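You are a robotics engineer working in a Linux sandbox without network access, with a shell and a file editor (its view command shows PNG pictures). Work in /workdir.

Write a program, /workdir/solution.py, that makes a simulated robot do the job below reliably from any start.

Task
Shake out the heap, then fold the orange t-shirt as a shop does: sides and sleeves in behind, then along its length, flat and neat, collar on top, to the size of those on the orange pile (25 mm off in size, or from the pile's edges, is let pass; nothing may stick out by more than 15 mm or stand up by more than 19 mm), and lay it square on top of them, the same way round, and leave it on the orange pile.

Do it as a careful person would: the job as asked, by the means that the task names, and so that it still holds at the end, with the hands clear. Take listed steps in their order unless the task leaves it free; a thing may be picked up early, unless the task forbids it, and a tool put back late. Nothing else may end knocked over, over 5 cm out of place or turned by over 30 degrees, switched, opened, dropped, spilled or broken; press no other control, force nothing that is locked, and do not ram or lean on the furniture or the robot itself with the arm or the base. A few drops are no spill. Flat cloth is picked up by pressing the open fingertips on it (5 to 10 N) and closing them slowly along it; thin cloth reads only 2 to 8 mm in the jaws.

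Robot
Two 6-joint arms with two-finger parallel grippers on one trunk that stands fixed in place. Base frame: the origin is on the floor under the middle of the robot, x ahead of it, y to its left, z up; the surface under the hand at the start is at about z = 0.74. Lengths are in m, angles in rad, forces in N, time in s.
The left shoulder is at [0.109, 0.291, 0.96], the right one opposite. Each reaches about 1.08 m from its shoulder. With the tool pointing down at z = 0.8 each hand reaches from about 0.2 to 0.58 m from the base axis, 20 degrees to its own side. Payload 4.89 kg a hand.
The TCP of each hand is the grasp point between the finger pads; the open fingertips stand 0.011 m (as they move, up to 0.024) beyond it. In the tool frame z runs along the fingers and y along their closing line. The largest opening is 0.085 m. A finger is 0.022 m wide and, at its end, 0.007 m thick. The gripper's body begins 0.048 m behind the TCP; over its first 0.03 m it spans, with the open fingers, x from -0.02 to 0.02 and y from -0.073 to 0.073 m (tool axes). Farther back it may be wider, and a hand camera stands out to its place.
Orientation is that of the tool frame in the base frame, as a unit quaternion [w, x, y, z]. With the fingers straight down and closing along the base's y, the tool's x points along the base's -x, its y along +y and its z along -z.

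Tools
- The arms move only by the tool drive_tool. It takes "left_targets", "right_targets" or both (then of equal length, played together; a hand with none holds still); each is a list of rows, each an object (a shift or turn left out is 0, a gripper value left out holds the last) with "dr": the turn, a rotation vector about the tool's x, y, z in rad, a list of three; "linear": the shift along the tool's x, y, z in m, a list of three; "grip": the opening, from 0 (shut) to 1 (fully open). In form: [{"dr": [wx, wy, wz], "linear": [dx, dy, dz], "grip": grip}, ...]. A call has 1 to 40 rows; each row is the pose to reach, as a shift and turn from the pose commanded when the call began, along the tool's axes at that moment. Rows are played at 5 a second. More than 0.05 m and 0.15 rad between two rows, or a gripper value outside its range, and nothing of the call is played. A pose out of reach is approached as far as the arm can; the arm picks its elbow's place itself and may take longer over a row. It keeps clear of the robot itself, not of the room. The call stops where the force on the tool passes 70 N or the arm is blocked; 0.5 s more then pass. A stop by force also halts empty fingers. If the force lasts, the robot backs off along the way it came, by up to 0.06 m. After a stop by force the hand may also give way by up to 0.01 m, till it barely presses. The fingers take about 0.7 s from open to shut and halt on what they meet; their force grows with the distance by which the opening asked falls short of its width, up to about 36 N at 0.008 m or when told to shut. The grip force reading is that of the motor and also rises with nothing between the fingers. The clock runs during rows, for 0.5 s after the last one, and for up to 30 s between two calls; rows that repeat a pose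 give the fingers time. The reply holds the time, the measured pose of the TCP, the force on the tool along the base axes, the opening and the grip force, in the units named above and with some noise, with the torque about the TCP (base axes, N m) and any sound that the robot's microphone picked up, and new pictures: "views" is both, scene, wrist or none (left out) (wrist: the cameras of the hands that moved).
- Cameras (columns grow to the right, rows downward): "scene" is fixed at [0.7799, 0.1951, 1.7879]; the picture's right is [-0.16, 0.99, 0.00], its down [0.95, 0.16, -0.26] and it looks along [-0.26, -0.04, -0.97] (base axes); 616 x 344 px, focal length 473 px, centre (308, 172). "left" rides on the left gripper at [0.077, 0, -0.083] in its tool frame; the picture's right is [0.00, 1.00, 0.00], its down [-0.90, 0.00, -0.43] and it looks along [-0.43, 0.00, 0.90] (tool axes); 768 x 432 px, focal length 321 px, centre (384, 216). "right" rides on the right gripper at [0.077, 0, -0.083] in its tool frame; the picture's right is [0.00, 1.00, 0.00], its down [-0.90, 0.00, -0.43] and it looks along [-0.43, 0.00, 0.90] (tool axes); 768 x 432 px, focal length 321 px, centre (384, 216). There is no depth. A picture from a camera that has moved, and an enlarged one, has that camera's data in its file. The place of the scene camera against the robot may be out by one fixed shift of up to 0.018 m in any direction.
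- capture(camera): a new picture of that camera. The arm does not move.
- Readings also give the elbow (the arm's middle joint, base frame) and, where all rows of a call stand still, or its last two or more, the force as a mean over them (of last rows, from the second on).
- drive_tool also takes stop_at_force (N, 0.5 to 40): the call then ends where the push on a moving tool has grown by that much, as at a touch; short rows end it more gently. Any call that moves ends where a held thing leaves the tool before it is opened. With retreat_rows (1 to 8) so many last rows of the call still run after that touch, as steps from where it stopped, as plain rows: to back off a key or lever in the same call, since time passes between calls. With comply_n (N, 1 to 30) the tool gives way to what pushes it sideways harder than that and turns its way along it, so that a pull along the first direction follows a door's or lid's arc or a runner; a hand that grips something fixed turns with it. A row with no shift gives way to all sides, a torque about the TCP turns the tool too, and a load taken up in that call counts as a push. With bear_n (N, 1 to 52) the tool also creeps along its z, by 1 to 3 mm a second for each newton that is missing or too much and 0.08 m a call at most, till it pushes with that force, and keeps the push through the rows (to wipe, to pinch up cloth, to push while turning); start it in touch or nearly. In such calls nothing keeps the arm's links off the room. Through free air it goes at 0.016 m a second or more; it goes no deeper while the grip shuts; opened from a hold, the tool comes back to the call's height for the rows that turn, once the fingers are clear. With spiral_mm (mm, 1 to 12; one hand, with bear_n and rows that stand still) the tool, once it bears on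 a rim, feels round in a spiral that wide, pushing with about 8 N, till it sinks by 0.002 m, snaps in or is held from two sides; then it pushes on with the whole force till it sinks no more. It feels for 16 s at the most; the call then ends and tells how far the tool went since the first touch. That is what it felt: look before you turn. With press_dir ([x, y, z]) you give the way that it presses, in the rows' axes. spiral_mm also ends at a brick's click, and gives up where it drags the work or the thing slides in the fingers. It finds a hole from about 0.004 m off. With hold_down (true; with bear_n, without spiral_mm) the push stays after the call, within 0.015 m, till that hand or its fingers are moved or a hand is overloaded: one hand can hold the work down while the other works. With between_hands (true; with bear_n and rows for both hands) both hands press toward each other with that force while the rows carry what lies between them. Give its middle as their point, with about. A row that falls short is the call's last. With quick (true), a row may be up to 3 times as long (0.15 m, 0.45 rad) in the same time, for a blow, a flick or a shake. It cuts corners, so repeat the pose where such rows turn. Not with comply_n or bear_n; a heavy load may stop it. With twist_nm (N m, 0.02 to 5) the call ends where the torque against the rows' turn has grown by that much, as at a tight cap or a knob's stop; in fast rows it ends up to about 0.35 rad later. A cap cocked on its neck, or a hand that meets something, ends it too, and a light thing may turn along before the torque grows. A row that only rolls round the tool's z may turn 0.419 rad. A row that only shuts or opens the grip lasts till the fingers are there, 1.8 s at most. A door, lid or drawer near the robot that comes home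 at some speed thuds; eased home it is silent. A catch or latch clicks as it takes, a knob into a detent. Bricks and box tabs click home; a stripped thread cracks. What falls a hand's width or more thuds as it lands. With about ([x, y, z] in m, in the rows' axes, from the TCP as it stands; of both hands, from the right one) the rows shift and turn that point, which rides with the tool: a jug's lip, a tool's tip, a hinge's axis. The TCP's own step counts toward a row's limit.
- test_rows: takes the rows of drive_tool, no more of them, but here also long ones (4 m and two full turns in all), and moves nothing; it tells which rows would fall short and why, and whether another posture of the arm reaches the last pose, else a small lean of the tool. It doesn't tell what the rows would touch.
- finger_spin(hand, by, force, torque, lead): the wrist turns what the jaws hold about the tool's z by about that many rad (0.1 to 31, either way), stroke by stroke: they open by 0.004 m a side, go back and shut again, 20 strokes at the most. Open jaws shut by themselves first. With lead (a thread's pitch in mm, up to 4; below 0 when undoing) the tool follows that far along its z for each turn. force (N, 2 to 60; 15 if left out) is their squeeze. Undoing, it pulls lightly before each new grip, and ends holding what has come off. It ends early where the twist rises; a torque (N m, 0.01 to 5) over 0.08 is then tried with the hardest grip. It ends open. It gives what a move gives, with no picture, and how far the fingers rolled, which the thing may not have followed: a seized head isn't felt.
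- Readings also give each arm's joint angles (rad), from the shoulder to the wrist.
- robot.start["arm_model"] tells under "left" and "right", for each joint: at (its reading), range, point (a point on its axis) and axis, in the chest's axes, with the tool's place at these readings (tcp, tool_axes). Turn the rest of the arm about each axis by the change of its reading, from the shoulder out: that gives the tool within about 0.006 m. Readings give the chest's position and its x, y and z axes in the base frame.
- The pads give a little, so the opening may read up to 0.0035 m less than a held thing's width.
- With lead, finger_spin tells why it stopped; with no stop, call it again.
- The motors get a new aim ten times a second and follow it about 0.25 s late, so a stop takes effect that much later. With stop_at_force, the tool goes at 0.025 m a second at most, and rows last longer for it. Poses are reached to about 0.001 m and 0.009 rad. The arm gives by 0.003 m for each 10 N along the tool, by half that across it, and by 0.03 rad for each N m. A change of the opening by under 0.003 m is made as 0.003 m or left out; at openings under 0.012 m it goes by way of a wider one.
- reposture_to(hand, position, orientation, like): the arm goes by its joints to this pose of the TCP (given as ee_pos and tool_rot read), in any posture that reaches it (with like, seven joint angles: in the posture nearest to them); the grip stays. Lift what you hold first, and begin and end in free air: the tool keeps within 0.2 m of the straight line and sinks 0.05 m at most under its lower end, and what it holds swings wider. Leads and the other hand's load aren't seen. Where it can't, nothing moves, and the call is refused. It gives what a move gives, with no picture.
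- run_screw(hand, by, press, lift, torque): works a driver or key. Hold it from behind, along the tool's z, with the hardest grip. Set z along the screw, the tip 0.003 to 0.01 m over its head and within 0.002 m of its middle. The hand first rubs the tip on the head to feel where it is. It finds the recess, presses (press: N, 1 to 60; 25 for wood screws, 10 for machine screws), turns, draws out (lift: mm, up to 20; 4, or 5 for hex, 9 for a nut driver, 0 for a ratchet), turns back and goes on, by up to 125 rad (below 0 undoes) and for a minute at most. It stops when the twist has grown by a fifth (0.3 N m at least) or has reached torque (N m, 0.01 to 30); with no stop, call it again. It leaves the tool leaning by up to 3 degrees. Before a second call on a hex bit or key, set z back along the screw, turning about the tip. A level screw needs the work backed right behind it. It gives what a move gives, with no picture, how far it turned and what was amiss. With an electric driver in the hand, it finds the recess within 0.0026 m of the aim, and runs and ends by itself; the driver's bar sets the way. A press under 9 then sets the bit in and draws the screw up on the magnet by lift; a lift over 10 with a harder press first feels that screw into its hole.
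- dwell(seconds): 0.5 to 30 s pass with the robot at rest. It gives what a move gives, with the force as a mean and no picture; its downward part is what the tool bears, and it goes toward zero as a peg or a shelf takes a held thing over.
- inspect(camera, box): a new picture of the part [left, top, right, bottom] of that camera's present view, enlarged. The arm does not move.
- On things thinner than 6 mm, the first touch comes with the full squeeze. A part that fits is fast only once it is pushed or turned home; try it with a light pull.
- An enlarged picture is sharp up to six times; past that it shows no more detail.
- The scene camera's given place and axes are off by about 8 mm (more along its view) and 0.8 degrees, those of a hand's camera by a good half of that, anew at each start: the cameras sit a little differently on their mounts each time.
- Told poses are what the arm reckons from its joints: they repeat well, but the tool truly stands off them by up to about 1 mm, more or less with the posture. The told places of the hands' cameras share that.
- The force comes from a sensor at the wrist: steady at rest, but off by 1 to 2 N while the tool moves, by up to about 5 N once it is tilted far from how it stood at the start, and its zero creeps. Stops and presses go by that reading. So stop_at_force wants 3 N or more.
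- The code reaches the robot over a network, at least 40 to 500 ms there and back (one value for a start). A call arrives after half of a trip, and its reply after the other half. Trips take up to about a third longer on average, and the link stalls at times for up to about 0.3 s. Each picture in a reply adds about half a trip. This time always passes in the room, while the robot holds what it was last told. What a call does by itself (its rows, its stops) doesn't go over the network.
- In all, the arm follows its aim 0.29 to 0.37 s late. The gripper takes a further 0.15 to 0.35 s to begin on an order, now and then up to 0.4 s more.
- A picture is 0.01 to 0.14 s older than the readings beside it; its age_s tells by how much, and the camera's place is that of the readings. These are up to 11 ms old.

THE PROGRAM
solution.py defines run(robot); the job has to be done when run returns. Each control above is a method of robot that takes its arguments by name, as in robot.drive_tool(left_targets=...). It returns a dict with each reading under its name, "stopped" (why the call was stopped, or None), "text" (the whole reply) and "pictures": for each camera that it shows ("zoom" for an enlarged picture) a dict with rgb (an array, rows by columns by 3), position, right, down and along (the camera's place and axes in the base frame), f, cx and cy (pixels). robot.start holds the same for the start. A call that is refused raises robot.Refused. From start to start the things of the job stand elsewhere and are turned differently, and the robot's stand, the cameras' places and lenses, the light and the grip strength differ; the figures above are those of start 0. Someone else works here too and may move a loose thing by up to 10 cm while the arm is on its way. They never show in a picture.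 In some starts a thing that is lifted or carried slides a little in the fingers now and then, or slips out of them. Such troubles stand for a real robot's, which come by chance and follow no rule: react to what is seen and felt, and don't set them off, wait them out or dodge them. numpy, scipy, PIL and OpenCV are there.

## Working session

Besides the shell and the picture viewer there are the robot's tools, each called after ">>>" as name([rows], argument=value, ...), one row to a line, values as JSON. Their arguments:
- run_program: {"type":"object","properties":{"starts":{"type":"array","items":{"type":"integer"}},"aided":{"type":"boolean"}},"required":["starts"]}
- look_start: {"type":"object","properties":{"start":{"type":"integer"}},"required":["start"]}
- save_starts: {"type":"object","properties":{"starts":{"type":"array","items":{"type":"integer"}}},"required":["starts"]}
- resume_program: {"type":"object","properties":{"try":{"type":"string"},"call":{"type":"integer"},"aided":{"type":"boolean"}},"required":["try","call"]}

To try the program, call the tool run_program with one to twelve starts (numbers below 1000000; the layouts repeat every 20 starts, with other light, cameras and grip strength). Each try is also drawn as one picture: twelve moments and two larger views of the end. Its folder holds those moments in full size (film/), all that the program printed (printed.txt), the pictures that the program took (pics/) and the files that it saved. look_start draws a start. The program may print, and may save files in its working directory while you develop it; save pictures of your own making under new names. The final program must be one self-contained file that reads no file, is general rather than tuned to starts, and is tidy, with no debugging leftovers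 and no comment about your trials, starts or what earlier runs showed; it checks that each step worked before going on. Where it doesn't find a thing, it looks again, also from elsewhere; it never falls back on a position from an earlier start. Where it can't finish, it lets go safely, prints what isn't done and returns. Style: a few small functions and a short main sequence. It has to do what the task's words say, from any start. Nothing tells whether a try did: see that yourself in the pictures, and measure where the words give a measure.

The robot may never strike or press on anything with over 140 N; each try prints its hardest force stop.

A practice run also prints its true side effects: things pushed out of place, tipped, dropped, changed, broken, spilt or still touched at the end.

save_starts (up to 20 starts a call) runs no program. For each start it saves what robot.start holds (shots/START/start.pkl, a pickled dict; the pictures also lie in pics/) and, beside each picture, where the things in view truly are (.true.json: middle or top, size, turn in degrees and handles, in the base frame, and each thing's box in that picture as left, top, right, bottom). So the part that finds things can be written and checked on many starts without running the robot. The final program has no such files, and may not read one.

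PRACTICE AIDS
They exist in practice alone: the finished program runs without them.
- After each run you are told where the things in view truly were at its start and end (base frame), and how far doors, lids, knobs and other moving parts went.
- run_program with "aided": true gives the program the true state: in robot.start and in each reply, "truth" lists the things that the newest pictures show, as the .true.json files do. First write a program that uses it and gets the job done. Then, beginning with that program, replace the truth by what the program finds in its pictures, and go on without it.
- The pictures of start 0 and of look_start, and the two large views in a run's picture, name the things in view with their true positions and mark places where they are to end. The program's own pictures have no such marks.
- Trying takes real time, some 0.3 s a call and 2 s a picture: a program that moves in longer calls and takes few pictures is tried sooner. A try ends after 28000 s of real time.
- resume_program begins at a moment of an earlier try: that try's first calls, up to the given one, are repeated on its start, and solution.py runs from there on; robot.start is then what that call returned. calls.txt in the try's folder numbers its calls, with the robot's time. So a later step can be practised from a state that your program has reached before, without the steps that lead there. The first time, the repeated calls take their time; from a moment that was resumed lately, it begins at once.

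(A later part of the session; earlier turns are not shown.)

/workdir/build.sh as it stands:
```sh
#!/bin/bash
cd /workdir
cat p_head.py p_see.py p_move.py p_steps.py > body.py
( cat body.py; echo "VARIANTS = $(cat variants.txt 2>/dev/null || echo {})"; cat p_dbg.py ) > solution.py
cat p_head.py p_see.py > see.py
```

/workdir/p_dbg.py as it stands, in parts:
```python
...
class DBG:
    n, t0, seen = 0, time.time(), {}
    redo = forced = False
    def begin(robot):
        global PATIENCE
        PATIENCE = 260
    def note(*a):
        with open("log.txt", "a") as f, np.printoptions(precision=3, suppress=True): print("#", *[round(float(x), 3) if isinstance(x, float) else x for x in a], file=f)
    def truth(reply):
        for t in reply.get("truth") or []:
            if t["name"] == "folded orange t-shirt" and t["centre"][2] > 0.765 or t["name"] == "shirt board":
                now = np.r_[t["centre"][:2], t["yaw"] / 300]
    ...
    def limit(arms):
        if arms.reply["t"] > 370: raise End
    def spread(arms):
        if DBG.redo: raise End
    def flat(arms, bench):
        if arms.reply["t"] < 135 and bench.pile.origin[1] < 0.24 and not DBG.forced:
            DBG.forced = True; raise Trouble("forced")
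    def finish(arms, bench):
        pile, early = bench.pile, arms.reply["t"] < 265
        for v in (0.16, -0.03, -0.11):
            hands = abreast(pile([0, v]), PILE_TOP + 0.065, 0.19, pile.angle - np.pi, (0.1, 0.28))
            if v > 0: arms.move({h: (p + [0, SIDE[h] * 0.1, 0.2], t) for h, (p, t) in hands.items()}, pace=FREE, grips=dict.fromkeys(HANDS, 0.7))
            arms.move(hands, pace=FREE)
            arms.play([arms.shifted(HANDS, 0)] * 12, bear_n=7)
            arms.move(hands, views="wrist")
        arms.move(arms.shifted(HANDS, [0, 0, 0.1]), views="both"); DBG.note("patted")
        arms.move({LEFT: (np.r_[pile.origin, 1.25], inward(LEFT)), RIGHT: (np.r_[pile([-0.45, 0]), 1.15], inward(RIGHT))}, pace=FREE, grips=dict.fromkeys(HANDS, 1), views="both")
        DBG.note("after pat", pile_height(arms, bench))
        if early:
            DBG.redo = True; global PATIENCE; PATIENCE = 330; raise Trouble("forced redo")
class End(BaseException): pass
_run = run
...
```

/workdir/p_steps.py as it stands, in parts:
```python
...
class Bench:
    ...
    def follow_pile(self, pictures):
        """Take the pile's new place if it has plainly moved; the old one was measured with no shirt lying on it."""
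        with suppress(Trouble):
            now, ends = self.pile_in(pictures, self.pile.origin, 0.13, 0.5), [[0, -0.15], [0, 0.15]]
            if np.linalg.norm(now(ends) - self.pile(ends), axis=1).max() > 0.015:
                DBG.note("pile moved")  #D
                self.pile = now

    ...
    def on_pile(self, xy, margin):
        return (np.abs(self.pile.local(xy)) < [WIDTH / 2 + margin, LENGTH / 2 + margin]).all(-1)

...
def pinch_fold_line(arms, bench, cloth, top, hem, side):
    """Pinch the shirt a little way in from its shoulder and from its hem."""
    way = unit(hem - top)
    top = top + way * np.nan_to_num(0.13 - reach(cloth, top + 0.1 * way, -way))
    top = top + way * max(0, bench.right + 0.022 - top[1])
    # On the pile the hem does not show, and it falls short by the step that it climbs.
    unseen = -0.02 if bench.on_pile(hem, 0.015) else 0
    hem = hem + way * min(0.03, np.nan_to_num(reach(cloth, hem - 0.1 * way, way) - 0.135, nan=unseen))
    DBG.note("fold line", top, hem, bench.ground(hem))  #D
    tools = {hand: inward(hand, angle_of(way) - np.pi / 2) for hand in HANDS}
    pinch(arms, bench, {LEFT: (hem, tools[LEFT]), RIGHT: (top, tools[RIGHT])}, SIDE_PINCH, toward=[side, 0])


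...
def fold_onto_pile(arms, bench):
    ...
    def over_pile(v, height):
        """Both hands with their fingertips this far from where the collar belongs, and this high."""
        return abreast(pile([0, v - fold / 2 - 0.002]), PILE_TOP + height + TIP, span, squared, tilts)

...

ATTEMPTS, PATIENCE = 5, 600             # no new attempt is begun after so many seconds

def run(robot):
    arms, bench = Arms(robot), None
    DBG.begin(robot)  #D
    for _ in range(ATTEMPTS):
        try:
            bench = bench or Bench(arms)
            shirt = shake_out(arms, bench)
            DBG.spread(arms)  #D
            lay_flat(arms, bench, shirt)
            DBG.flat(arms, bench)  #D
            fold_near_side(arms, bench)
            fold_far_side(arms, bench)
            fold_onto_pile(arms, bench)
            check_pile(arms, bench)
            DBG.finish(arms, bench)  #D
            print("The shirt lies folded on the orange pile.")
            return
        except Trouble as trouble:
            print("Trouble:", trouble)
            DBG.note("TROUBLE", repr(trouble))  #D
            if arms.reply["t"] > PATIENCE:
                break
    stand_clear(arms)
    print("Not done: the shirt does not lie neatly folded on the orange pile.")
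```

```bash
cd /workdir && python - <<'E'
import re
s=open('p_steps.py').read()
s=s.replace("axis=1).max() > 0.015:\n                DBG.note(\"pile moved\")","axis=1).max() > 0.03:\n                DBG.note(\"pile moved\")")
s=s.replace("v - fold / 2 - 0.002]","v - fold / 2 - 0.005]")
s=s.replace("unseen = -0.02 if bench.on_pile(hem, 0.015) else 0\n","unseen = -0.02 if bench.on_pile(hem, 0.015) else -0.008\n")
s=s.replace("            DBG.spread(arms)  #D\n","").replace("            DBG.flat(arms, bench)  #D\n","").replace("            DBG.finish(arms, bench)  #D\n","")
s=s.replace("ATTEMPTS, PATIENCE = 5, 600 ","ATTEMPTS, PATIENCE = 5, 800 ")
open('p_steps.py','w').write(s)
d=open('p_dbg.py').read()
i=d.index("    def spread(arms):"); j=d.index("class End(")
d=d[:i]+d[j:]
d=d.replace("PATIENCE = 260","PATIENCE = 330").replace('> 370: raise End','> 400: raise End').replace("    redo = forced = False\n","")
open('p_dbg.py','w').write(d)
E
./build.sh; diff <(cat keep_014.py) solution.py | head -150; cat mock2.py | head -80
```

```text
25a26,28
> # The same for a folded shirt, about its middle.
> FOLDED = np.array([[0, -0.156], [0.045, -0.162], [0.072, -0.174], [0.087, -0.159], [0.138, -0.142],
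>                    [0.138, 0.179], [0, 0.179]])
140,145d142
< def folded_outline():
<     """The outline of a folded shirt about its middle."""
<     half = np.vstack([HALF[:4], [[WIDTH / 2, 0.04], [WIDTH / 2, LENGTH], [0, LENGTH]]]) - [0, LENGTH / 2]
<     return outline(half, mirrored(half))
< 
< 
334,335c331,332
< def pinch(arms, spots, opening=0.5, thickness=0.0035, toward=None):
<     """Pinch up a ridge this thick at the spots (hand -> point, tool). The finger on the given side stays put.
---
> def pinch(arms, bench, spots, opening=0.5, thickness=0.0035, toward=None):
>     """Pinch up a ridge this thick at the spots (hand -> xy, tool). The finger on the given side stays put.
339a337
>     middle = np.mean([xy for xy, _ in spots.values()], axis=0)
342c340,341
<         above = {hand: pose(hand, point, point[2] + 0.037 - advance, tool) for hand, (point, tool) in spots.items()}
---
>         above = {hand: pose(hand, xy, bench.ground(xy) + thickness + 0.0335 - advance, tool)
>                  for hand, (xy, tool) in spots.items()}
356,357c355,357
<         spots = {hand: (point + arms.holds(hand) * slide[hand] / 2, tool) for hand, (point, tool) in spots.items()
<                  if arms.thickness(hand) < thickness}
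---
>         # Try again wider, further from the shirt's edge, and after what was gathered.
>         spots = {hand: (xy + 0.09 * (middle - xy) + arms.holds(hand) * slide[hand][:2] / 2, tool)
>                  for hand, (xy, tool) in spots.items() if arms.thickness(hand) < thickness}
428c428
<     def pile_in(self, pictures):
---
>     def pile_in(self, pictures, around, radius, least):
433c433,434
<             frame, share = find_shape(cloth, folded_outline(), np.radians(np.arange(140, 221, 4)))
---
>             frame, share = find_shape(cloth * within(around, radius + 0.26), outline(FOLDED, mirrored(FOLDED)),
>                                       np.radians(np.arange(140, 221, 4)))
435c436
<             if share < 0.4:
---
>             if share < least or np.linalg.norm(frame.origin - around) > radius:
444,445c445,446
<                 rough = self.pile_in(self.look_down({LEFT: place}).values())
<                 return self.pile_in(self.look_twice({LEFT: rough.origin})[LEFT])
---
>                 rough = self.pile_in(self.look_down({LEFT: place}).values(), place, 0.35, 0.55).origin
>                 return self.pile_in(self.look_twice({LEFT: rough})[LEFT], rough, 0.05, 0.55)
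449,457c450,455
<         """Take the pile's new place if it has been moved; the first was measured with less cloth beside it."""
<         try:
<             now = self.pile_in(pictures)
<         except Trouble:
<             now = self.find_pile()
<         if np.linalg.norm(now([0, -0.15]) - self.pile([0, -0.15])) > 0.02 or \
<                 np.linalg.norm(now([0, 0.15]) - self.pile([0, 0.15])) > 0.02:
<             DBG.note("pile moved")  #D
<             self.pile = now
---
>         """Take the pile's new place if it has plainly moved; the old one was measured with no shirt lying on it."""
>         with suppress(Trouble):
>             now, ends = self.pile_in(pictures, self.pile.origin, 0.13, 0.5), [[0, -0.15], [0, 0.15]]
>             if np.linalg.norm(now(ends) - self.pile(ends), axis=1).max() > 0.03:
>                 DBG.note("pile moved")  #D
>                 self.pile = now
467,468c465,466
<     def ground(self, xy):
<         return np.r_[xy, PILE_TOP if self.on_pile(xy, 0.015) else TABLE]
---
>     def ground(self, xy, margin=0.008):
>         return PILE_TOP if self.on_pile(xy, margin) else TABLE
477c475
<         return x, max(self.pile_edge(0.6) - 0.58, self.pile_edge(x + WIDTH) - 0.58, self.right + 0.01)
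---
>         return x, max(self.pile_edge(0.6) - 0.555, self.pile_edge(x + WIDTH) - 0.555, self.right + 0.01)
519c517
<         pinch(arms, {RIGHT: (bench.ground(bench.pile.origin) + [0, 0, 0.01], inward(RIGHT))})
---
>         pinch(arms, bench, {RIGHT: (bench.pile.origin, inward(RIGHT))})
524c522
<     floor = bench.ground(top)[2]
---
>     floor = bench.ground(top)
530c528
<         pinch(arms, {RIGHT: (bench.ground(find_heap(bench)[0]), aim(0.8))})
---
>         pinch(arms, bench, {RIGHT: (find_heap(bench)[0], aim(0.8))})
551c549,550
<     drop, offset = np.mgrid[0:min(0.75, height - TABLE - 0.05):0.003, -0.22:0.22:0.003]
---
>     floor = 0.91 if other == RIGHT and height > 1.5 else TABLE + 0.07       # the right hand sees the pile behind it
>     drop, offset = np.mgrid[0:height - floor:0.003, -0.22:0.22:0.003]
574c573
<     pinch(arms, {catcher: (bench.ground(spot), inward(catcher))})
---
>     pinch(arms, bench, {catcher: (spot, inward(catcher))})
585,586c584,585
<         if length > 0.71:
<             return length - 0.045
---
>         if length > 0.69:
>             return min(length - 0.045, 0.7)
605c604
<     floor = {hand: PILE_TOP if bench.on_pile(place[:2], 0.035) else TABLE for hand, (place, _) in last.items()}
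---
>     floor = {hand: bench.ground(place[:2], 0.035) for hand, (place, _) in last.items()}
641c640
<         pinch(arms, {RIGHT: (bench.ground(sleeve), aim(0))})
---
>         pinch(arms, bench, {RIGHT: (sleeve, aim(0))})
649c648
<     pinch(arms, {RIGHT: (bench.ground(shirt([0.18, 0.085])), inward(RIGHT, shirt.angle - np.pi / 2))})
---
>     pinch(arms, bench, {RIGHT: (shirt([0.18, 0.085]), inward(RIGHT, shirt.angle - np.pi / 2))})
660c659
< STRIP = 0.267                           # between the side folds; the shirt widens a little as it is carried
---
> TOP_WIDTH, HEM_WIDTH = 0.262, 0.254     # between the side folds; the shirt widens a little as it is carried
663a663,667
> def hem_spot(shirt, edge, inset):
>     """The point near the hem that lies this far in from the shirt's near edge, measured square to that edge."""
>     return Frame(shirt([edge(LENGTH), LENGTH]), shirt.angle - np.arctan(edge[1]))([inset, HEM_V - LENGTH])
> 
> 
669,672c673,678
<     hem = hem + way * np.fmin(0, reach(cloth, hem - 0.1 * way, way) - 0.135)
<     DBG.note("fold line", top, hem, bench.ground(hem)[2])  #D
<     pinch(arms, {hand: (bench.ground(xy), inward(hand, angle_of(way) - np.pi / 2))
<                  for hand, xy in ((LEFT, hem), (RIGHT, top))}, SIDE_PINCH, toward=[side, 0])
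---
>     # On the pile the hem does not show, and it falls short by the step that it climbs.
>     unseen = -0.02 if bench.on_pile(hem, 0.015) else -0.008
>     hem = hem + way * min(0.03, np.nan_to_num(reach(cloth, hem - 0.1 * way, way) - 0.135, nan=unseen))
>     DBG.note("fold line", top, hem, bench.ground(hem))  #D
>     tools = {hand: inward(hand, angle_of(way) - np.pi / 2) for hand in HANDS}
>     pinch(arms, bench, {LEFT: (hem, tools[LEFT]), RIGHT: (top, tools[RIGHT])}, SIDE_PINCH, toward=[side, 0])
678,679c684,685
<     middle = side_line(cloth, shirt, -1, first=0.38)(HEM_V) + HEM_CORNER[0]
<     pinch_fold_line(arms, bench, cloth, shirt([-STRIP / 2, SHOULDER_V]), shirt([middle - STRIP / 2, HEM_V]), side=1)
---
>     hem = hem_spot(shirt, side_line(cloth, shirt, -1, first=0.36), HEM_CORNER[0] - TOP_WIDTH / 2)
>     pinch_fold_line(arms, bench, cloth, shirt([-TOP_WIDTH / 2, SHOULDER_V]), hem, side=1)
691c697
<     if abs(near(WHEEL) + STRIP / 2) > 0.035:
---
>     if abs(near(WHEEL) + TOP_WIDTH / 2) > 0.035:
693c699,700
<     pinch_fold_line(arms, bench, cloth, *[shirt([near(v) + STRIP, v]) for v in (SHOULDER_V, HEM_V)], side=-1)
import pickle, numpy as np, json, copy, inspect, cv2, os, sys
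from kin import *
from clear import clearance
import solution as P
from old_head_013 import Frame
from solution import HALF, mirrored, heading, angle_of
RES=.002; ORG=np.array([0.,-1.])
def px(p): return np.int32(np.round((np.asarray(p)-ORG)/RES))[...,::-1]
ORANGE=(185,105,55)
class Mock:
    class Refused(Exception): pass
    def __init__(s,n,lengths,classes):
        s.start=pickle.load(open(f'shots/{n}/start.pkl','rb')); T=json.load(open(f'shots/{n}/pics/000_scene.true.json'))['things']
        s.pile=Frame(T[0]['top'][:2],np.radians(T[0]['yaw']+270)); s.lengths=list(lengths); s.classes=list(classes)
        s.st={k:v for k,v in copy.deepcopy(s.start).items() if k!='pictures'}; s.q={h:np.array(s.start[h+'_joint angles'])[J] for h in K}; s.n=0; s.rel={}; s.minc=(9,)
    def shirt(s,im,F,poly,logo=True):
        cv2.fillPoly(im,[px(F(poly))],ORANGE)
        if logo:
            cv2.circle(im,tuple(map(int,px(F([0,.182])))),17,(240,235,220),4); cv2.line(im,tuple(map(int,px(F([-.085,.26])))),tuple(map(int,px(F([.085,.26])))),(240,235,220),7)
    def pics(s):
        st=[f.function for f in inspect.stack()]; pos={h:np.array(s.st[h+'_ee_pos']) for h in K}
        im=np.zeros((700,1000,3),np.uint8); im[:]=(110,70,40); im[175:575,234:845]=(205,168,105)
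        top=np.zeros_like(im); box=np.array([[1,-1],[1,1],[-1,1],[-1,-1]])*[.143,.186]; cv2.fillPoly(top,[px(s.pile(box))],ORANGE)
        full=np.vstack([HALF,mirrored(HALF)]); hang=None
        if 'hang_up' in st: 
            if 'picture' in st: hang=(max(pos.values(),key=lambda p:p[2]),s.lengths.pop(0))
        elif 'catch_lowest' in st:
            h=max(pos,key=lambda h:pos[h][2]+.1*(s.st[h+'_finger_gap']<.02)); sg=P.SIDE[h]
            cv2.fillPoly(im,[px([[.55,-.12+sg*.02],[.62,-.12+sg*.2],[.48,-.12+sg*.2]])],ORANGE)
        elif 'shake_out' in st and 'look_down' in st and 'pick_up' not in st:
            right,up=s.classes.pop(0); L,R=pos['left'][:2],s.rel['right'][:2]; away=L[0]>.7
            hem,tip=(L,R) if right else (R,L); m=(1 if right else -1)*(-1 if away else 1)
            a=np.array([-.35,.2]); b=np.array([.23,.65]); F0=Frame([0,0],0,m); ang=angle_of(hem-tip)-angle_of(F0(b-a)); F0=Frame([0,0],ang,m)
            F=Frame((hem+tip)/2-F0((a+b)/2),ang,m); s.shirt(im,F,np.vstack([HALF[:9],mirrored(HALF[:6])]),up)
        elif 'fold_near_side' in st:
            L,R=s.rel['left'][:2],s.rel['right'][:2]; m=1 if L[0]>.7 else -1; ang=angle_of(L-R)+m*.12; F=Frame(R-Frame([0,0],ang)([m*.18,.08]),ang)
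            poly=full.copy(); poly[:,0]=m*np.minimum(m*poly[:,0],.18+.09*poly[:,1]); s.shirt(im,F,poly)
        elif 'fold_far_side' in st or 'fold_onto_pile' in st:
            m=-1 if 'fold_far_side' in st else 1; L,R=s.rel['left'][:2],s.rel['right'][:2]; ang=angle_of(L-R); F=Frame(R-Frame([0,0],ang)([m*.12,.068]),ang)
            poly=full.copy(); poly[:,0]=np.clip(poly[:,0],-.138,.138 if m>0 else 1); s.shirt(im,F,poly)
        elif 'check_pile' in st or 'finish' in st:
            c=(s.rel['left']+s.rel['right'])[:2]/2; F=Frame(c-s.pile.axes[1]*.35,s.pile.angle); poly=np.clip(full,[-.14,0],[.14,.372]); s.shirt(top,F,poly)
        else: cv2.circle(im,tuple(map(int,px([.61,-.11]))),50,ORANGE,-1)
        out={}
        for h in K:
            p,R,_,_=K[h].fk(s.q[h]); c=dict(position=p+R@[.077,0,-.083],right=R[:,1],down=R@unit([-.9,0,-.43]),along=R@unit([-.43,0,.9]),f=321.,cx=384.,cy=216.)
            v,u=np.mgrid[:432,:768]+.5; d=c['along']+((u-384)/321)[...,None]*c['right']+((v-216)/321)[...,None]*c['down']
            rgb=np.full((432,768,3),130,np.uint8)
            for z,tex in ((.74,im),(.785,top)):
                t=(z-c['position'][2])/np.minimum(d[...,2],-1e-6); xy=np.float32((c['position'][:2]+t[...,None]*d[...,:2]-ORG)/RES).clip(-9,3000)
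                w=cv2.remap(tex,xy[...,1],xy[...,0],cv2.INTER_NEAREST); k=w.any(-1); rgb[k]=w[k]
            if hang:
                import geo; q=hang[0]+np.array([[0,0,-hang[1]],[.05,0,-hang[1]+.1],[.05,0,-.2],[-.05,0,-.2],[-.05,0,-hang[1]+.1]])
                if ((q-c['position'])@c['along']>.05).all(): cv2.fillPoly(rgb,[np.int32(geo.project(c,q))],ORANGE)
            out[h]=dict(c,rgb=rgb)
        return out
    def capture(s,camera): return {'pictures':s.pics()}
    def drive_tool(s,views='none',quick=False,**kw):
        s.n+=1; fn='>'.join(f.function for f in inspect.stack()[1:-2][::-1] if f.function not in('run','play','move','carry','<module>','go'))
        rows={h:kw[h+'_targets'] for h in K if h+'_targets' in kw}; n=len(next(iter(rows.values()))); assert n<=40
        base={h:K[h].fk(s.q[h])[:2] for h in rows}; last={h:(np.zeros(3),Rot.identity()) for h in rows}; worst=dict.fromkeys(rows,0); dq=dict.fromkeys(rows,0); cl=(9,)
        for i in range(n):
            for h in rows:
                r=rows[h][i]; l=np.array(r['linear']); d=Rot.from_rotvec(r['dr']); m=3 if quick else 1; p0,R0=base[h]
                assert np.linalg.norm(l-last[h][0])<=.05*m and (last[h][1].inv()*d).magnitude()<=.15*m,(fn,h,l-last[h][0],(last[h][1].inv()*d).magnitude())
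                last[h]=l,d; q,e=K[h].ik(p0+R0@l,R0@d.as_matrix(),s.q[h]); worst[h]=max(worst[h],e); dq[h]=max(dq[h],np.abs(q-s.q[h]).max()); s.q[h]=q
                if 'grip' in r:
                    assert 0<=r['grip']<=1
                    if r['grip']>.1 and s.st[h+'_finger_gap']<.01: s.rel[h]=np.array(s.st[h+'_ee_pos'])
                    s.st[h+'_finger_gap']=max(.003,.085*r['grip']); s.st[h+'_finger_force']=30
            cl=min(cl,clearance(s.q['left'],s.q['right']))
        for h in rows:
            p,R,_,_=K[h].fk(s.q[h]); s.st[h+'_ee_pos']=np.round(p,4).tolist(); x,y,z,w=Rot.from_matrix(R).as_quat(); s.st[h+'_tool_rot']=[w,x,y,z]
            if worst[h]>.002 or dq[h]>.6: print('  call',s.n,fn,h,'short %.3f dq %.2f'%(worst[h],dq[h]),np.round(p,2),np.round(s.q[h],2))
        if cl[0]<.035: print('  call',s.n,fn,'clearance',cl)
        s.pull=getattr(s,'pull',0)+1 if 'tauten' in fn else 0; w=unit(np.subtract(s.st['left_ee_pos'],s.st['right_ee_pos'])); s.st['left_mean force']=-w*s.pull; s.st['right_mean force']=w*s.pull
        s.st['t']+=n*.2+.8; return dict(copy.deepcopy(s.st),stopped=None,text='',pictures=s.pics() if views!='none' else {})
def go(n,lengths,classes):
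    if os.path.exists('log.txt'): os.remove('log.txt')
    P.DBG.redo=P.DBG.forced=False; m=Mock(n,lengths+[.42,.74]*3,classes+[(1,1)]*3); P.run(m); print(n,'t',round(m.st['t']),'calls',m.n)
```

```bash
cd /workdir && tail -5 mock2.py; timeout 550 python mock2.py 2>&1 | tail -40; rm -f chart*.png log.txt
```

```text
    if os.path.exists('log.txt'): os.remove('log.txt')
    P.DBG.redo=P.DBG.forced=False; m=Mock(n,lengths+[.42,.74]*3,classes+[(1,1)]*3); P.run(m); print(n,'t',round(m.st['t']),'calls',m.n)
    if os.path.exists('log.txt'): print(''.join(l for l in open('log.txt') if l.startswith(('# TROUB','# check','# after','# END','# Trace','# pile')+(('# diag','# front','# fold','# near','# strip','# bench') if '-v' in sys.argv else ()))))
if __name__=='__main__':
    go(27,[.42,.74],[(1,1)]); go(39,[.6,.72,.74],[(0,0),(1,1)]); go(22,[.52,.6,.7,.74],[(1,0),(1,1)]); go(35,[.42,.74],[(1,1)]); go(18,[.42,.74],[(1,1)])
Trouble: the orange pile is not seen
Trouble: the orange pile is not seen
Trouble: the orange pile is not seen
Trouble: the orange pile is not seen
Not done: the shirt does not lie neatly folded on the orange pile.
35 t 107 calls 51
# pile [0.567 0.214] -94.498
# pile [0.607 0.22 ] -95.311
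# TROUBLE Trouble('the orange pile is not seen')
# pile [0.567 0.214] -94.493
# pile [0.607 0.22 ] -95.298
# TROUBLE Trouble('the orange pile is not seen')
# pile [0.567 0.214] -94.491
# pile [0.607 0.22 ] -95.322
# TROUBLE Trouble('the orange pile is not seen')
# pile [0.567 0.214] -94.494
# pile [0.607 0.22 ] -95.285
# TROUBLE Trouble('the orange pile is not seen')
# pile [0.567 0.214] -94.492
# pile [0.607 0.22 ] -95.301
# TROUBLE Trouble('the orange pile is not seen')

Trouble: the orange pile is not seen
Trouble: the orange pile is not seen
Trouble: the orange pile is not seen
Trouble: the orange pile is not seen
Trouble: the orange pile is not seen
Not done: the shirt does not lie neatly folded on the orange pile.
18 t 70 calls 36
# pile [0.622 0.265] -101.306
# TROUBLE Trouble('the orange pile is not seen')
# pile [0.623 0.265] -101.319
# TROUBLE Trouble('the orange pile is not seen')
# pile [0.622 0.265] -101.318
# TROUBLE Trouble('the orange pile is not seen')
# pile [0.623 0.265] -101.317
# TROUBLE Trouble('the orange pile is not seen')
# pile [0.622 0.265] -101.319
# TROUBLE Trouble('the orange pile is not seen')
```

```bash
cd /workdir && sed -i 's/box=np.array(\[\[1,-1\],\[1,1\],\[-1,1\],\[-1,-1\]\])\*\[.143,.186\]/box=np.vstack([P.FOLDED,mirrored(P.FOLDED)])/; s/poly=np.clip(full,\[-.14,0\],\[.14,.372\]); s.shirt(top,F,poly)/poly=np.clip(full,[-.138,0],[.138,.36]); s.shirt(top,F,poly)/' mock2.py && timeout 570 python mock2.py 2>&1 | tail -60; rm -f chart*.png log.txt; cat t9.py
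```

```text
The shirt lies folded on the orange pile.
27 t 212 calls 91
# pile [0.584 0.346] -84.064
# pile [0.584 0.347] -84.074
# pile [0.584 0.347] -84.073
# check [-0.625 -7.243] -0.04 [15 15 15 15] 0.795

  call 43 shake_out>hang_between right short 0.000 dq 0.74 [ 0.56 -0.62  1.26] [-0.63  0.11  1.15  1.26  1.57 -2.2 ]
The shirt lies folded on the orange pile.
39 t 261 calls 111
# pile [0.592 0.206] -72.029
# pile [0.592 0.208] -72.05
# pile [0.592 0.21 ] -72.345
# check [-0.094 -8.004] -0.731 [14 14 15 15] 0.801

  call 57 shake_out>hang_between right short 0.000 dq 0.61 [ 0.55 -0.54  1.26] [-0.51  0.03  1.24  1.27  1.57 -2.09]
The shirt lies folded on the orange pile.
22 t 297 calls 125
# pile [0.589 0.295] -82.15
# pile [0.589 0.296] -82.075
# pile [0.589 0.296] -82.084
# check [ 0.324 -6.783] -0.306 [14 14 15 15] 0.796

The shirt lies folded on the orange pile.
35 t 211 calls 91
# pile [0.577 0.218] -94.79
# pile [0.577 0.22 ] -94.976
# pile [0.577 0.222] -95.318
# check [ 0.953 -6.905] -0.229 [13 13 14 15] 0.798

  call 91 check_pile>pile_height right short 0.000 dq 0.60 [ 0.53 -0.18  1.15] [ 0.23  0.04  1.51  1.55  1.57 -1.34]
The shirt lies folded on the orange pile.
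18 t 211 calls 91
# pile [0.594 0.276] -100.905
# pile [0.594 0.278] -100.905
# pile [0.594 0.28 ] -101.267
# check [ 0.495 -7.557] 0.513 [14 14 15 15] 0.798

import sys
from tags import *
import body as P
from body import *
notes=[]
P.DBG=type('D',(),{'note':staticmethod(lambda *a:notes.append(a)),'save':staticmethod(lambda *a:None)})
got={}
def fake(arms,bench,spots,*a,**k): got.update(spots); raise StopIteration
P.pinch=fake
ims=[];lab=[];E=[]
for r in runs('013')+runs('014'):
    s=r.split('start')[1]; T,own=tags(r)
    th=json.load(open(f'shots/{int(s)%20}/pics/000_scene.true.json'))['things']
    B=Frame(th[0]['top'][:2],np.radians(th[0]['yaw']+270))
    b=Bench.__new__(Bench); b.table={h:table_colour(loadpic(f'{r}/pics/001_{h}.png')) for h in HANDS}
    b.near,b.right=[float(x) for x in [l for l in open(r+'/log.txt') if l.startswith('# bench')][0].split()[2:]]
    lk=T['looked']; k=2 if '014' in r else 1; L=lambda n,h='left':loadpic(f'{r}/pics/{n:03d}_{h}.png')
    notes.clear(); rough=b.pile_in([L(lk[k-1])],(0.6,0.4),.35,.55); b.pile=b.pile_in([L(n) for n in lk[k:k+2]],rough.origin,.05,.55)
    err=lambda f:np.round(np.r_[1000*B.local(f.origin),np.degrees(f.angle-B.angle)],1).tolist()
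    line=f'{s} {err(b.pile)}'; E.append(err(b.pile))
    if 'strip seen' in T:
        ns=[n for n in lk if n<=T['strip seen'][0]][-2:] if '014' in r else [n for n in lk if n>T['strip seen'][0]][:2]
        try: line+=f' again {err(b.pile_in([L(n) for n in ns],b.pile.origin,.13,.5))}'
        except Trouble: line+=' again none'
    print(line,[round(n[3],2) for n in notes if n[0]=='one pile'])
    fr=T.get('front',[]); i=0
    kinds=[('near' if '0.38' else '') for _ in fr]
    lines=[l for l in open(r+'/log.txt') if l.startswith(('# front','# TROUBLE'))]; seq=[];c=0
    for l in lines:
        if l.startswith('# TROUBLE'): c=0
        else: seq.append(c); c+=1
    for n,c in zip(fr,seq):
        if c>1: continue
        b.look_down=lambda places:{h:L(n,h) for h in HANDS}
        try: (fold_near_side,fold_far_side)[c](None,b)
        except StopIteration: pass
        except Trouble as e: print('   ',s,c,e); continue
        hem=got[LEFT][0]
        if not b.on_pile(hem,.07): continue
        res=.0012; x1,y1=hem+[.14,.11]; z=b.ground(hem)+.004
        im=top(r,n,cams=('left',),x0=x1-.28,x1=x1,y0=y1-.22,y1=y1,res=res,z=z,grid=False)
        cc=np.int32([.11/res,.14/res]); cv2.rectangle(im,tuple((cc-[9,27]).tolist()),tuple((cc+[9,27]).tolist()),(0,255,0) if z>.77 else (255,0,0),1)
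        ims.append(im[:233,:183]); lab.append(f'{s} {"NF"[c]}')
print(np.mean(E,0),np.std(E,0))
montage(ims,9,'v/a.png',labels=lab)
```

>>> run_program(starts=[200,201,203,204,206,208,209,210,213,214,218,219])

```text
start 200: the program ran to its end; ended at 431 s after 164 calls; force stops 0; side effects: ts shirt is still touched; picture: runs/015_start200/film.png
truly, at the start (base frame, m): orange pile top [0.593, 0.326, 0.79], turned -97.0 degrees; orange t-shirt middle [0.6, -0.112, 0.794], its own corners (two of the hem, then the upper outer ends) [[0.518, -0.073, 0.742], [0.543, -0.09, 0.742], [0.512, -0.16, 0.766], [0.523, -0.153, 0.741]], the middle of its top edge [0.63, -0.121, 0.827], 10% lying open; folded orange t-shirt middle [0.586, 0.323, 0.775], turned -96.0 degrees; folded orange t-shirt middle [0.602, 0.32, 0.755], turned -98.0 degrees; shirt board middle [0.593, 0.326, 0.743], turned -97.0 degrees
truly, at the end (base frame, m): orange pile top [0.593, 0.326, 0.79], turned -97.0 degrees; orange t-shirt middle [0.52, -0.176, 0.75], its own corners (two of the hem, then the upper outer ends) [[0.6, -0.086, 0.749], [0.387, 0.224, 0.844], [0.83, -0.037, 0.755], [0.367, -0.552, 0.744]], the middle of its top edge [0.704, -0.371, 0.742], 68% lying open; folded orange t-shirt middle [0.586, 0.323, 0.775], turned -96.0 degrees; folded orange t-shirt middle [0.602, 0.32, 0.755], turned -98.0 degrees; shirt board middle [0.593, 0.326, 0.743], turned -97.0 degrees
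Trouble: the shirt's side is not straight

start 201: the program ran to its end; ended at 265 s after 111 calls; force stops 0; side effects: none; picture: runs/015_start201/film.png
truly, at the start (base frame, m): orange pile top [0.585, 0.332, 0.79], turned -87.0 degrees; orange t-shirt middle [0.616, -0.108, 0.794], its own corners (two of the hem, then the upper outer ends) [[0.698, -0.147, 0.742], [0.673, -0.129, 0.742], [0.704, -0.06, 0.766], [0.693, -0.067, 0.741]], the middle of its top edge [0.586, -0.098, 0.827], 10% lying open; folded orange t-shirt middle [0.579, 0.328, 0.775], turned -86.0 degrees; folded orange t-shirt middle [0.594, 0.336, 0.755], turned -89.0 degrees; shirt board middle [0.585, 0.332, 0.743], turned -87.0 degrees; polishing cloth middle [0.715, 0.607, 0.759], its own corners [[0.86, 0.567, 0.741], [0.738, 0.556, 0.741], [0.621, 0.708, 0.758], [0.713, 0.57, 0.782]], 23% lying open
truly, at the end (base frame, m): orange pile top [0.585, 0.332, 0.79], turned -87.0 degrees; orange t-shirt middle [0.558, 0.326, 0.8], its own corners (two of the hem, then the upper outer ends) [[0.706, 0.41, 0.788], [0.685, 0.272, 0.795], [0.642, 0.324, 0.79], [0.648, 0.344, 0.799]], the middle of its top edge [0.741, 0.337, 0.787], 28% lying open
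The shirt lies folded on the orange pile.

start 203: the program ran to its end; ended at 320 s after 133 calls; force stops 0; side effects: none; picture: runs/015_start203/film.png
truly, at the start (base frame, m): orange pile top [0.578, 0.222, 0.79], turned -83.0 degrees; orange t-shirt middle [0.6, -0.112, 0.794], its own corners (two of the hem, then the upper outer ends) [[0.518, -0.073, 0.742], [0.543, -0.09, 0.742], [0.512, -0.16, 0.766], [0.523, -0.153, 0.741]], the middle of its top edge [0.63, -0.121, 0.827], 10% lying open; folded orange t-shirt middle [0.572, 0.217, 0.775], turned -81.0 degrees; folded orange t-shirt middle [0.586, 0.232, 0.755], turned -84.0 degrees; shirt board middle [0.578, 0.222, 0.743], turned -83.0 degrees; polishing cloth middle [0.715, 0.607, 0.759], its own corners [[0.86, 0.567, 0.741], [0.738, 0.556, 0.741], [0.621, 0.708, 0.758], [0.714, 0.569, 0.782]], 23% lying open
truly, at the end (base frame, m): orange pile top [0.578, 0.222, 0.79], turned -83.0 degrees; orange t-shirt middle [0.555, 0.213, 0.797], its own corners (two of the hem, then the upper outer ends) [[0.657, 0.246, 0.796], [0.686, 0.106, 0.797], [0.668, 0.206, 0.799], [0.677, 0.228, 0.791]], the middle of its top edge [0.745, 0.236, 0.787], 31% lying open
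The shirt lies folded on the orange pile.

start 204: the program ran to its end; ended at 390 s after 162 calls; force stops 0; side effects: none; picture: runs/015_start204/film.png
truly, at the start (base frame, m): orange pile top [0.579, 0.306, 0.79], turned -80.0 degrees; orange t-shirt middle [0.6, -0.087, 0.784], its own corners (two of the hem, then the upper outer ends) [[0.506, -0.095, 0.743], [0.61, -0.069, 0.742], [0.519, -0.213, 0.752], [0.531, -0.028, 0.741]], the middle of its top edge [0.709, -0.119, 0.744], 12% lying open; folded orange t-shirt middle [0.573, 0.301, 0.775], turned -79.0 degrees; folded orange t-shirt middle [0.587, 0.315, 0.755], turned -82.0 degrees; shirt board middle [0.579, 0.306, 0.743], turned -80.0 degrees; polishing cloth middle [0.715, 0.607, 0.759], its own corners [[0.86, 0.567, 0.741], [0.738, 0.556, 0.741], [0.621, 0.708, 0.758], [0.714, 0.569, 0.782]], 23% lying open
truly, at the end (base frame, m): orange pile top [0.579, 0.306, 0.79], turned -80.0 degrees; orange t-shirt middle [0.533, -0.155, 0.767], its own corners (two of the hem, then the upper outer ends) [[0.569, 0.127, 0.743], [0.586, -0.256, 0.751], [0.487, -0.297, 0.741], [0.537, -0.164, 0.785]], the middle of its top edge [0.477, -0.244, 0.776], 20% lying open
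Trouble: the shirt sticks out over the pile's edge
Trouble: stopped in row 5 (left hand): the held thing left the tool; the commanded pose is now the measured one
Trouble: stopped in row 8 (right hand): the held thing left the tool; the commanded pose is now the measured one
Not done: the shirt does not lie neatly folded on the orange pile.

start 206: the program ran to its end; ended at 269 s after 107 calls; force stops 0; side effects: none; picture: runs/015_start206/film.png
truly, at the start (base frame, m): orange pile top [0.599, 0.342, 0.79], turned -100.0 degrees; orange t-shirt middle [0.6, -0.111, 0.794], its own corners (two of the hem, then the upper outer ends) [[0.518, -0.072, 0.742], [0.543, -0.09, 0.742], [0.512, -0.16, 0.766], [0.523, -0.153, 0.741]], the middle of its top edge [0.63, -0.121, 0.827], 10% lying open; folded orange t-shirt middle [0.592, 0.339, 0.775], turned -99.0 degrees; polishing cloth middle [0.715, 0.607, 0.759], its own corners [[0.86, 0.567, 0.741], [0.738, 0.556, 0.741], [0.621, 0.708, 0.758], [0.713, 0.57, 0.782]], 23% lying open; folded orange t-shirt middle [0.608, 0.34, 0.755], turned -102.0 degrees; shirt board middle [0.599, 0.342, 0.743], turned -100.0 degrees
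truly, at the end (base frame, m): orange pile top [0.599, 0.342, 0.79], turned -100.0 degrees; orange t-shirt middle [0.572, 0.345, 0.799], its own corners (two of the hem, then the upper outer ends) [[0.705, 0.386, 0.787], [0.69, 0.272, 0.796], [0.657, 0.349, 0.801], [0.677, 0.313, 0.802]], the middle of its top edge [0.754, 0.302, 0.787], 30% lying open
The shirt lies folded on the orange pile.

start 208: the program ran to its end; ended at 272 s after 112 calls; force stops 0; side effects: none; picture: runs/015_start208/film.png
truly, at the start (base frame, m): orange pile top [0.579, 0.269, 0.79], turned -83.0 degrees; orange t-shirt middle [0.6, -0.112, 0.794], its own corners (two of the hem, then the upper outer ends) [[0.518, -0.073, 0.742], [0.543, -0.09, 0.742], [0.512, -0.16, 0.766], [0.523, -0.153, 0.741]], the middle of its top edge [0.63, -0.121, 0.827], 10% lying open; folded orange t-shirt middle [0.574, 0.265, 0.775], turned -82.0 degrees; folded orange t-shirt middle [0.588, 0.279, 0.755], turned -85.0 degrees; shirt board middle [0.579, 0.269, 0.743], turned -83.0 degrees
truly, at the end (base frame, m): orange pile top [0.58, 0.269, 0.79], turned -83.0 degrees; orange t-shirt middle [0.552, 0.266, 0.799], its own corners (two of the hem, then the upper outer ends) [[0.672, 0.354, 0.792], [0.679, 0.21, 0.789], [0.635, 0.264, 0.795], [0.662, 0.266, 0.798]], the middle of its top edge [0.743, 0.3, 0.787], 29% lying open
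The shirt lies folded on the orange pile.

start 209: the program ran to its end; ended at 288 s after 109 calls; force stops 0; side effects: none; picture: runs/015_start209/film.png
truly, at the start (base frame, m): orange pile top [0.593, 0.215, 0.79], turned -72.0 degrees; orange t-shirt middle [0.6, -0.087, 0.784], its own corners (two of the hem, then the upper outer ends) [[0.506, -0.095, 0.743], [0.61, -0.069, 0.742], [0.519, -0.213, 0.752], [0.531, -0.028, 0.741]], the middle of its top edge [0.709, -0.119, 0.744], 12% lying open; folded orange t-shirt middle [0.588, 0.209, 0.775], turned -71.0 degrees; folded orange t-shirt middle [0.599, 0.215, 0.755], turned -74.0 degrees; shirt board middle [0.593, 0.215, 0.743], turned -72.0 degrees; polishing cloth middle [0.715, 0.607, 0.759], its own corners [[0.86, 0.567, 0.741], [0.738, 0.556, 0.741], [0.621, 0.708, 0.758], [0.714, 0.569, 0.782]], 23% lying open
truly, at the end (base frame, m): orange pile top [0.593, 0.214, 0.79], turned -72.0 degrees; orange t-shirt middle [0.572, 0.209, 0.8], its own corners (two of the hem, then the upper outer ends) [[0.66, 0.338, 0.787], [0.716, 0.21, 0.792], [0.65, 0.248, 0.791], [0.664, 0.261, 0.803]], the middle of its top edge [0.752, 0.262, 0.787], 29% lying open
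The shirt lies folded on the orange pile.

start 210: the program ran to its end; ended at 340 s after 122 calls; force stops 0; side effects: none; picture: runs/015_start210/film.png
truly, at the start (base frame, m): orange pile top [0.594, 0.255, 0.79], turned -73.0 degrees; orange t-shirt middle [0.616, -0.108, 0.794], its own corners (two of the hem, then the upper outer ends) [[0.698, -0.147, 0.742], [0.673, -0.13, 0.742], [0.704, -0.06, 0.766], [0.693, -0.067, 0.741]], the middle of its top edge [0.586, -0.099, 0.827], 10% lying open; folded orange t-shirt middle [0.589, 0.249, 0.775], turned -72.0 degrees; folded orange t-shirt middle [0.6, 0.257, 0.755], turned -75.0 degrees; shirt board middle [0.594, 0.255, 0.743], turned -73.0 degrees
truly, at the end (base frame, m): orange pile top [0.594, 0.255, 0.79], turned -73.0 degrees; orange t-shirt middle [0.568, 0.243, 0.799], its own corners (two of the hem, then the upper outer ends) [[0.684, 0.33, 0.792], [0.704, 0.225, 0.793], [0.665, 0.284, 0.787], [0.662, 0.245, 0.809]], the middle of its top edge [0.736, 0.315, 0.787], 29% lying open
The shirt lies folded on the orange pile.

start 213: the program ran to its end; ended at 292 s after 108 calls; force stops 0; side effects: none; picture: runs/015_start213/film.png
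truly, at the start (base frame, m): orange pile top [0.594, 0.293, 0.79], turned -97.0 degrees; orange t-shirt middle [0.6, -0.087, 0.784], its own corners (two of the hem, then the upper outer ends) [[0.506, -0.095, 0.743], [0.61, -0.069, 0.742], [0.519, -0.213, 0.752], [0.531, -0.028, 0.741]], the middle of its top edge [0.709, -0.119, 0.744], 12% lying open; polishing cloth middle [0.715, 0.607, 0.759], its own corners [[0.86, 0.567, 0.741], [0.738, 0.556, 0.741], [0.621, 0.708, 0.758], [0.714, 0.569, 0.782]], 23% lying open; folded orange t-shirt middle [0.588, 0.289, 0.775], turned -96.0 degrees; folded orange t-shirt middle [0.604, 0.287, 0.755], turned -99.0 degrees; shirt board middle [0.594, 0.293, 0.743], turned -97.0 degrees
truly, at the end (base frame, m): orange pile top [0.594, 0.293, 0.79], turned -97.0 degrees; orange t-shirt middle [0.575, 0.286, 0.799], its own corners (two of the hem, then the upper outer ends) [[0.726, 0.383, 0.792], [0.667, 0.223, 0.792], [0.686, 0.287, 0.798], [0.679, 0.291, 0.804]], the middle of its top edge [0.759, 0.257, 0.787], 30% lying open
The shirt lies folded on the orange pile.

start 214: the program ran to its end; ended at 391 s after 134 calls; force stops 0; side effects: none; picture: runs/015_start214/film.png
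truly, at the start (base frame, m): orange pile top [0.597, 0.312, 0.79], turned -105.0 degrees; orange t-shirt middle [0.6, -0.112, 0.794], its own corners (two of the hem, then the upper outer ends) [[0.518, -0.073, 0.742], [0.543, -0.09, 0.742], [0.512, -0.16, 0.766], [0.523, -0.153, 0.741]], the middle of its top edge [0.63, -0.121, 0.827], 10% lying open; folded orange t-shirt middle [0.589, 0.31, 0.775], turned -104.0 degrees; folded orange t-shirt middle [0.604, 0.315, 0.755], turned -106.0 degrees; shirt board middle [0.597, 0.312, 0.743], turned -105.0 degrees; polishing cloth middle [0.715, 0.607, 0.759], its own corners [[0.86, 0.567, 0.741], [0.738, 0.556, 0.741], [0.621, 0.708, 0.758], [0.714, 0.569, 0.782]], 23% lying open
truly, at the end (base frame, m): orange pile top [0.597, 0.312, 0.79], turned -105.0 degrees; orange t-shirt middle [0.455, -0.101, 0.754], its own corners (two of the hem, then the upper outer ends) [[0.467, -0.502, 0.743], [0.607, -0.109, 0.784], [0.376, 0.278, 0.772], [0.626, -0.185, 0.741]], the middle of its top edge [0.576, 0.032, 0.742], 36% lying open
Trouble: the shirt would not spread out
Not done: the shirt does not lie neatly folded on the orange pile.

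start 218: the program ran to its end; ended at 349 s after 143 calls; force stops 0; side effects: none; picture: runs/015_start218/film.png
truly, at the start (base frame, m): orange pile top [0.594, 0.277, 0.79], turned -102.0 degrees; orange t-shirt middle [0.616, -0.108, 0.794], its own corners (two of the hem, then the upper outer ends) [[0.698, -0.147, 0.742], [0.673, -0.13, 0.742], [0.704, -0.06, 0.766], [0.693, -0.067, 0.741]], the middle of its top edge [0.586, -0.099, 0.827], 10% lying open; folded orange t-shirt middle [0.587, 0.275, 0.775], turned -100.0 degrees; folded orange t-shirt middle [0.603, 0.277, 0.755], turned -103.0 degrees; shirt board middle [0.594, 0.277, 0.743], turned -102.0 degrees; polishing cloth middle [0.715, 0.607, 0.759], its own corners [[0.86, 0.567, 0.741], [0.738, 0.556, 0.741], [0.621, 0.708, 0.758], [0.714, 0.569, 0.782]], 23% lying open
truly, at the end (base frame, m): orange pile top [0.594, 0.277, 0.79], turned -102.0 degrees; orange t-shirt middle [0.567, 0.274, 0.798], its own corners (two of the hem, then the upper outer ends) [[0.7, 0.304, 0.79], [0.675, 0.192, 0.789], [0.688, 0.281, 0.792], [0.678, 0.25, 0.797]], the middle of its top edge [0.747, 0.219, 0.787], 30% lying open
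Trouble: the shirt sticks out over the pile's edge
Not done: the shirt does not lie neatly folded on the orange pile.

start 219: the program ran to its end; ended at 456 s after 190 calls; force stops 0; side effects: ts shirt is still touched; picture: runs/015_start219/film.png
truly, at the start (base frame, m): orange pile top [0.592, 0.208, 0.79], turned -72.0 degrees; orange t-shirt middle [0.616, -0.108, 0.794], its own corners (two of the hem, then the upper outer ends) [[0.698, -0.147, 0.742], [0.673, -0.13, 0.742], [0.704, -0.06, 0.766], [0.693, -0.067, 0.741]], the middle of its top edge [0.586, -0.099, 0.827], 10% lying open; folded orange t-shirt middle [0.587, 0.203, 0.775], turned -71.0 degrees; folded orange t-shirt middle [0.597, 0.209, 0.755], turned -74.0 degrees; shirt board middle [0.592, 0.208, 0.743], turned -72.0 degrees; polishing cloth middle [0.715, 0.607, 0.759], its own corners [[0.86, 0.567, 0.741], [0.738, 0.556, 0.741], [0.621, 0.708, 0.758], [0.714, 0.569, 0.782]], 23% lying open
truly, at the end (base frame, m): orange pile top [0.592, 0.208, 0.79], turned -72.0 degrees; orange t-shirt middle [0.504, -0.266, 0.744], its own corners (two of the hem, then the upper outer ends) [[0.633, -0.2, 0.742], [0.377, 0.141, 0.805], [0.813, -0.13, 0.76], [0.352, -0.552, 0.636]], the middle of its top edge [0.673, -0.477, 0.742], 60% lying open; folded orange t-shirt middle [0.587, 0.203, 0.775], turned -71.0 degrees; folded orange t-shirt middle [0.597, 0.209, 0.755], turned -74.0 degrees; shirt board middle [0.592, 0.208, 0.743], turned -72.0 degrees
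Trouble: the shirt sticks out over the pile's edge
```

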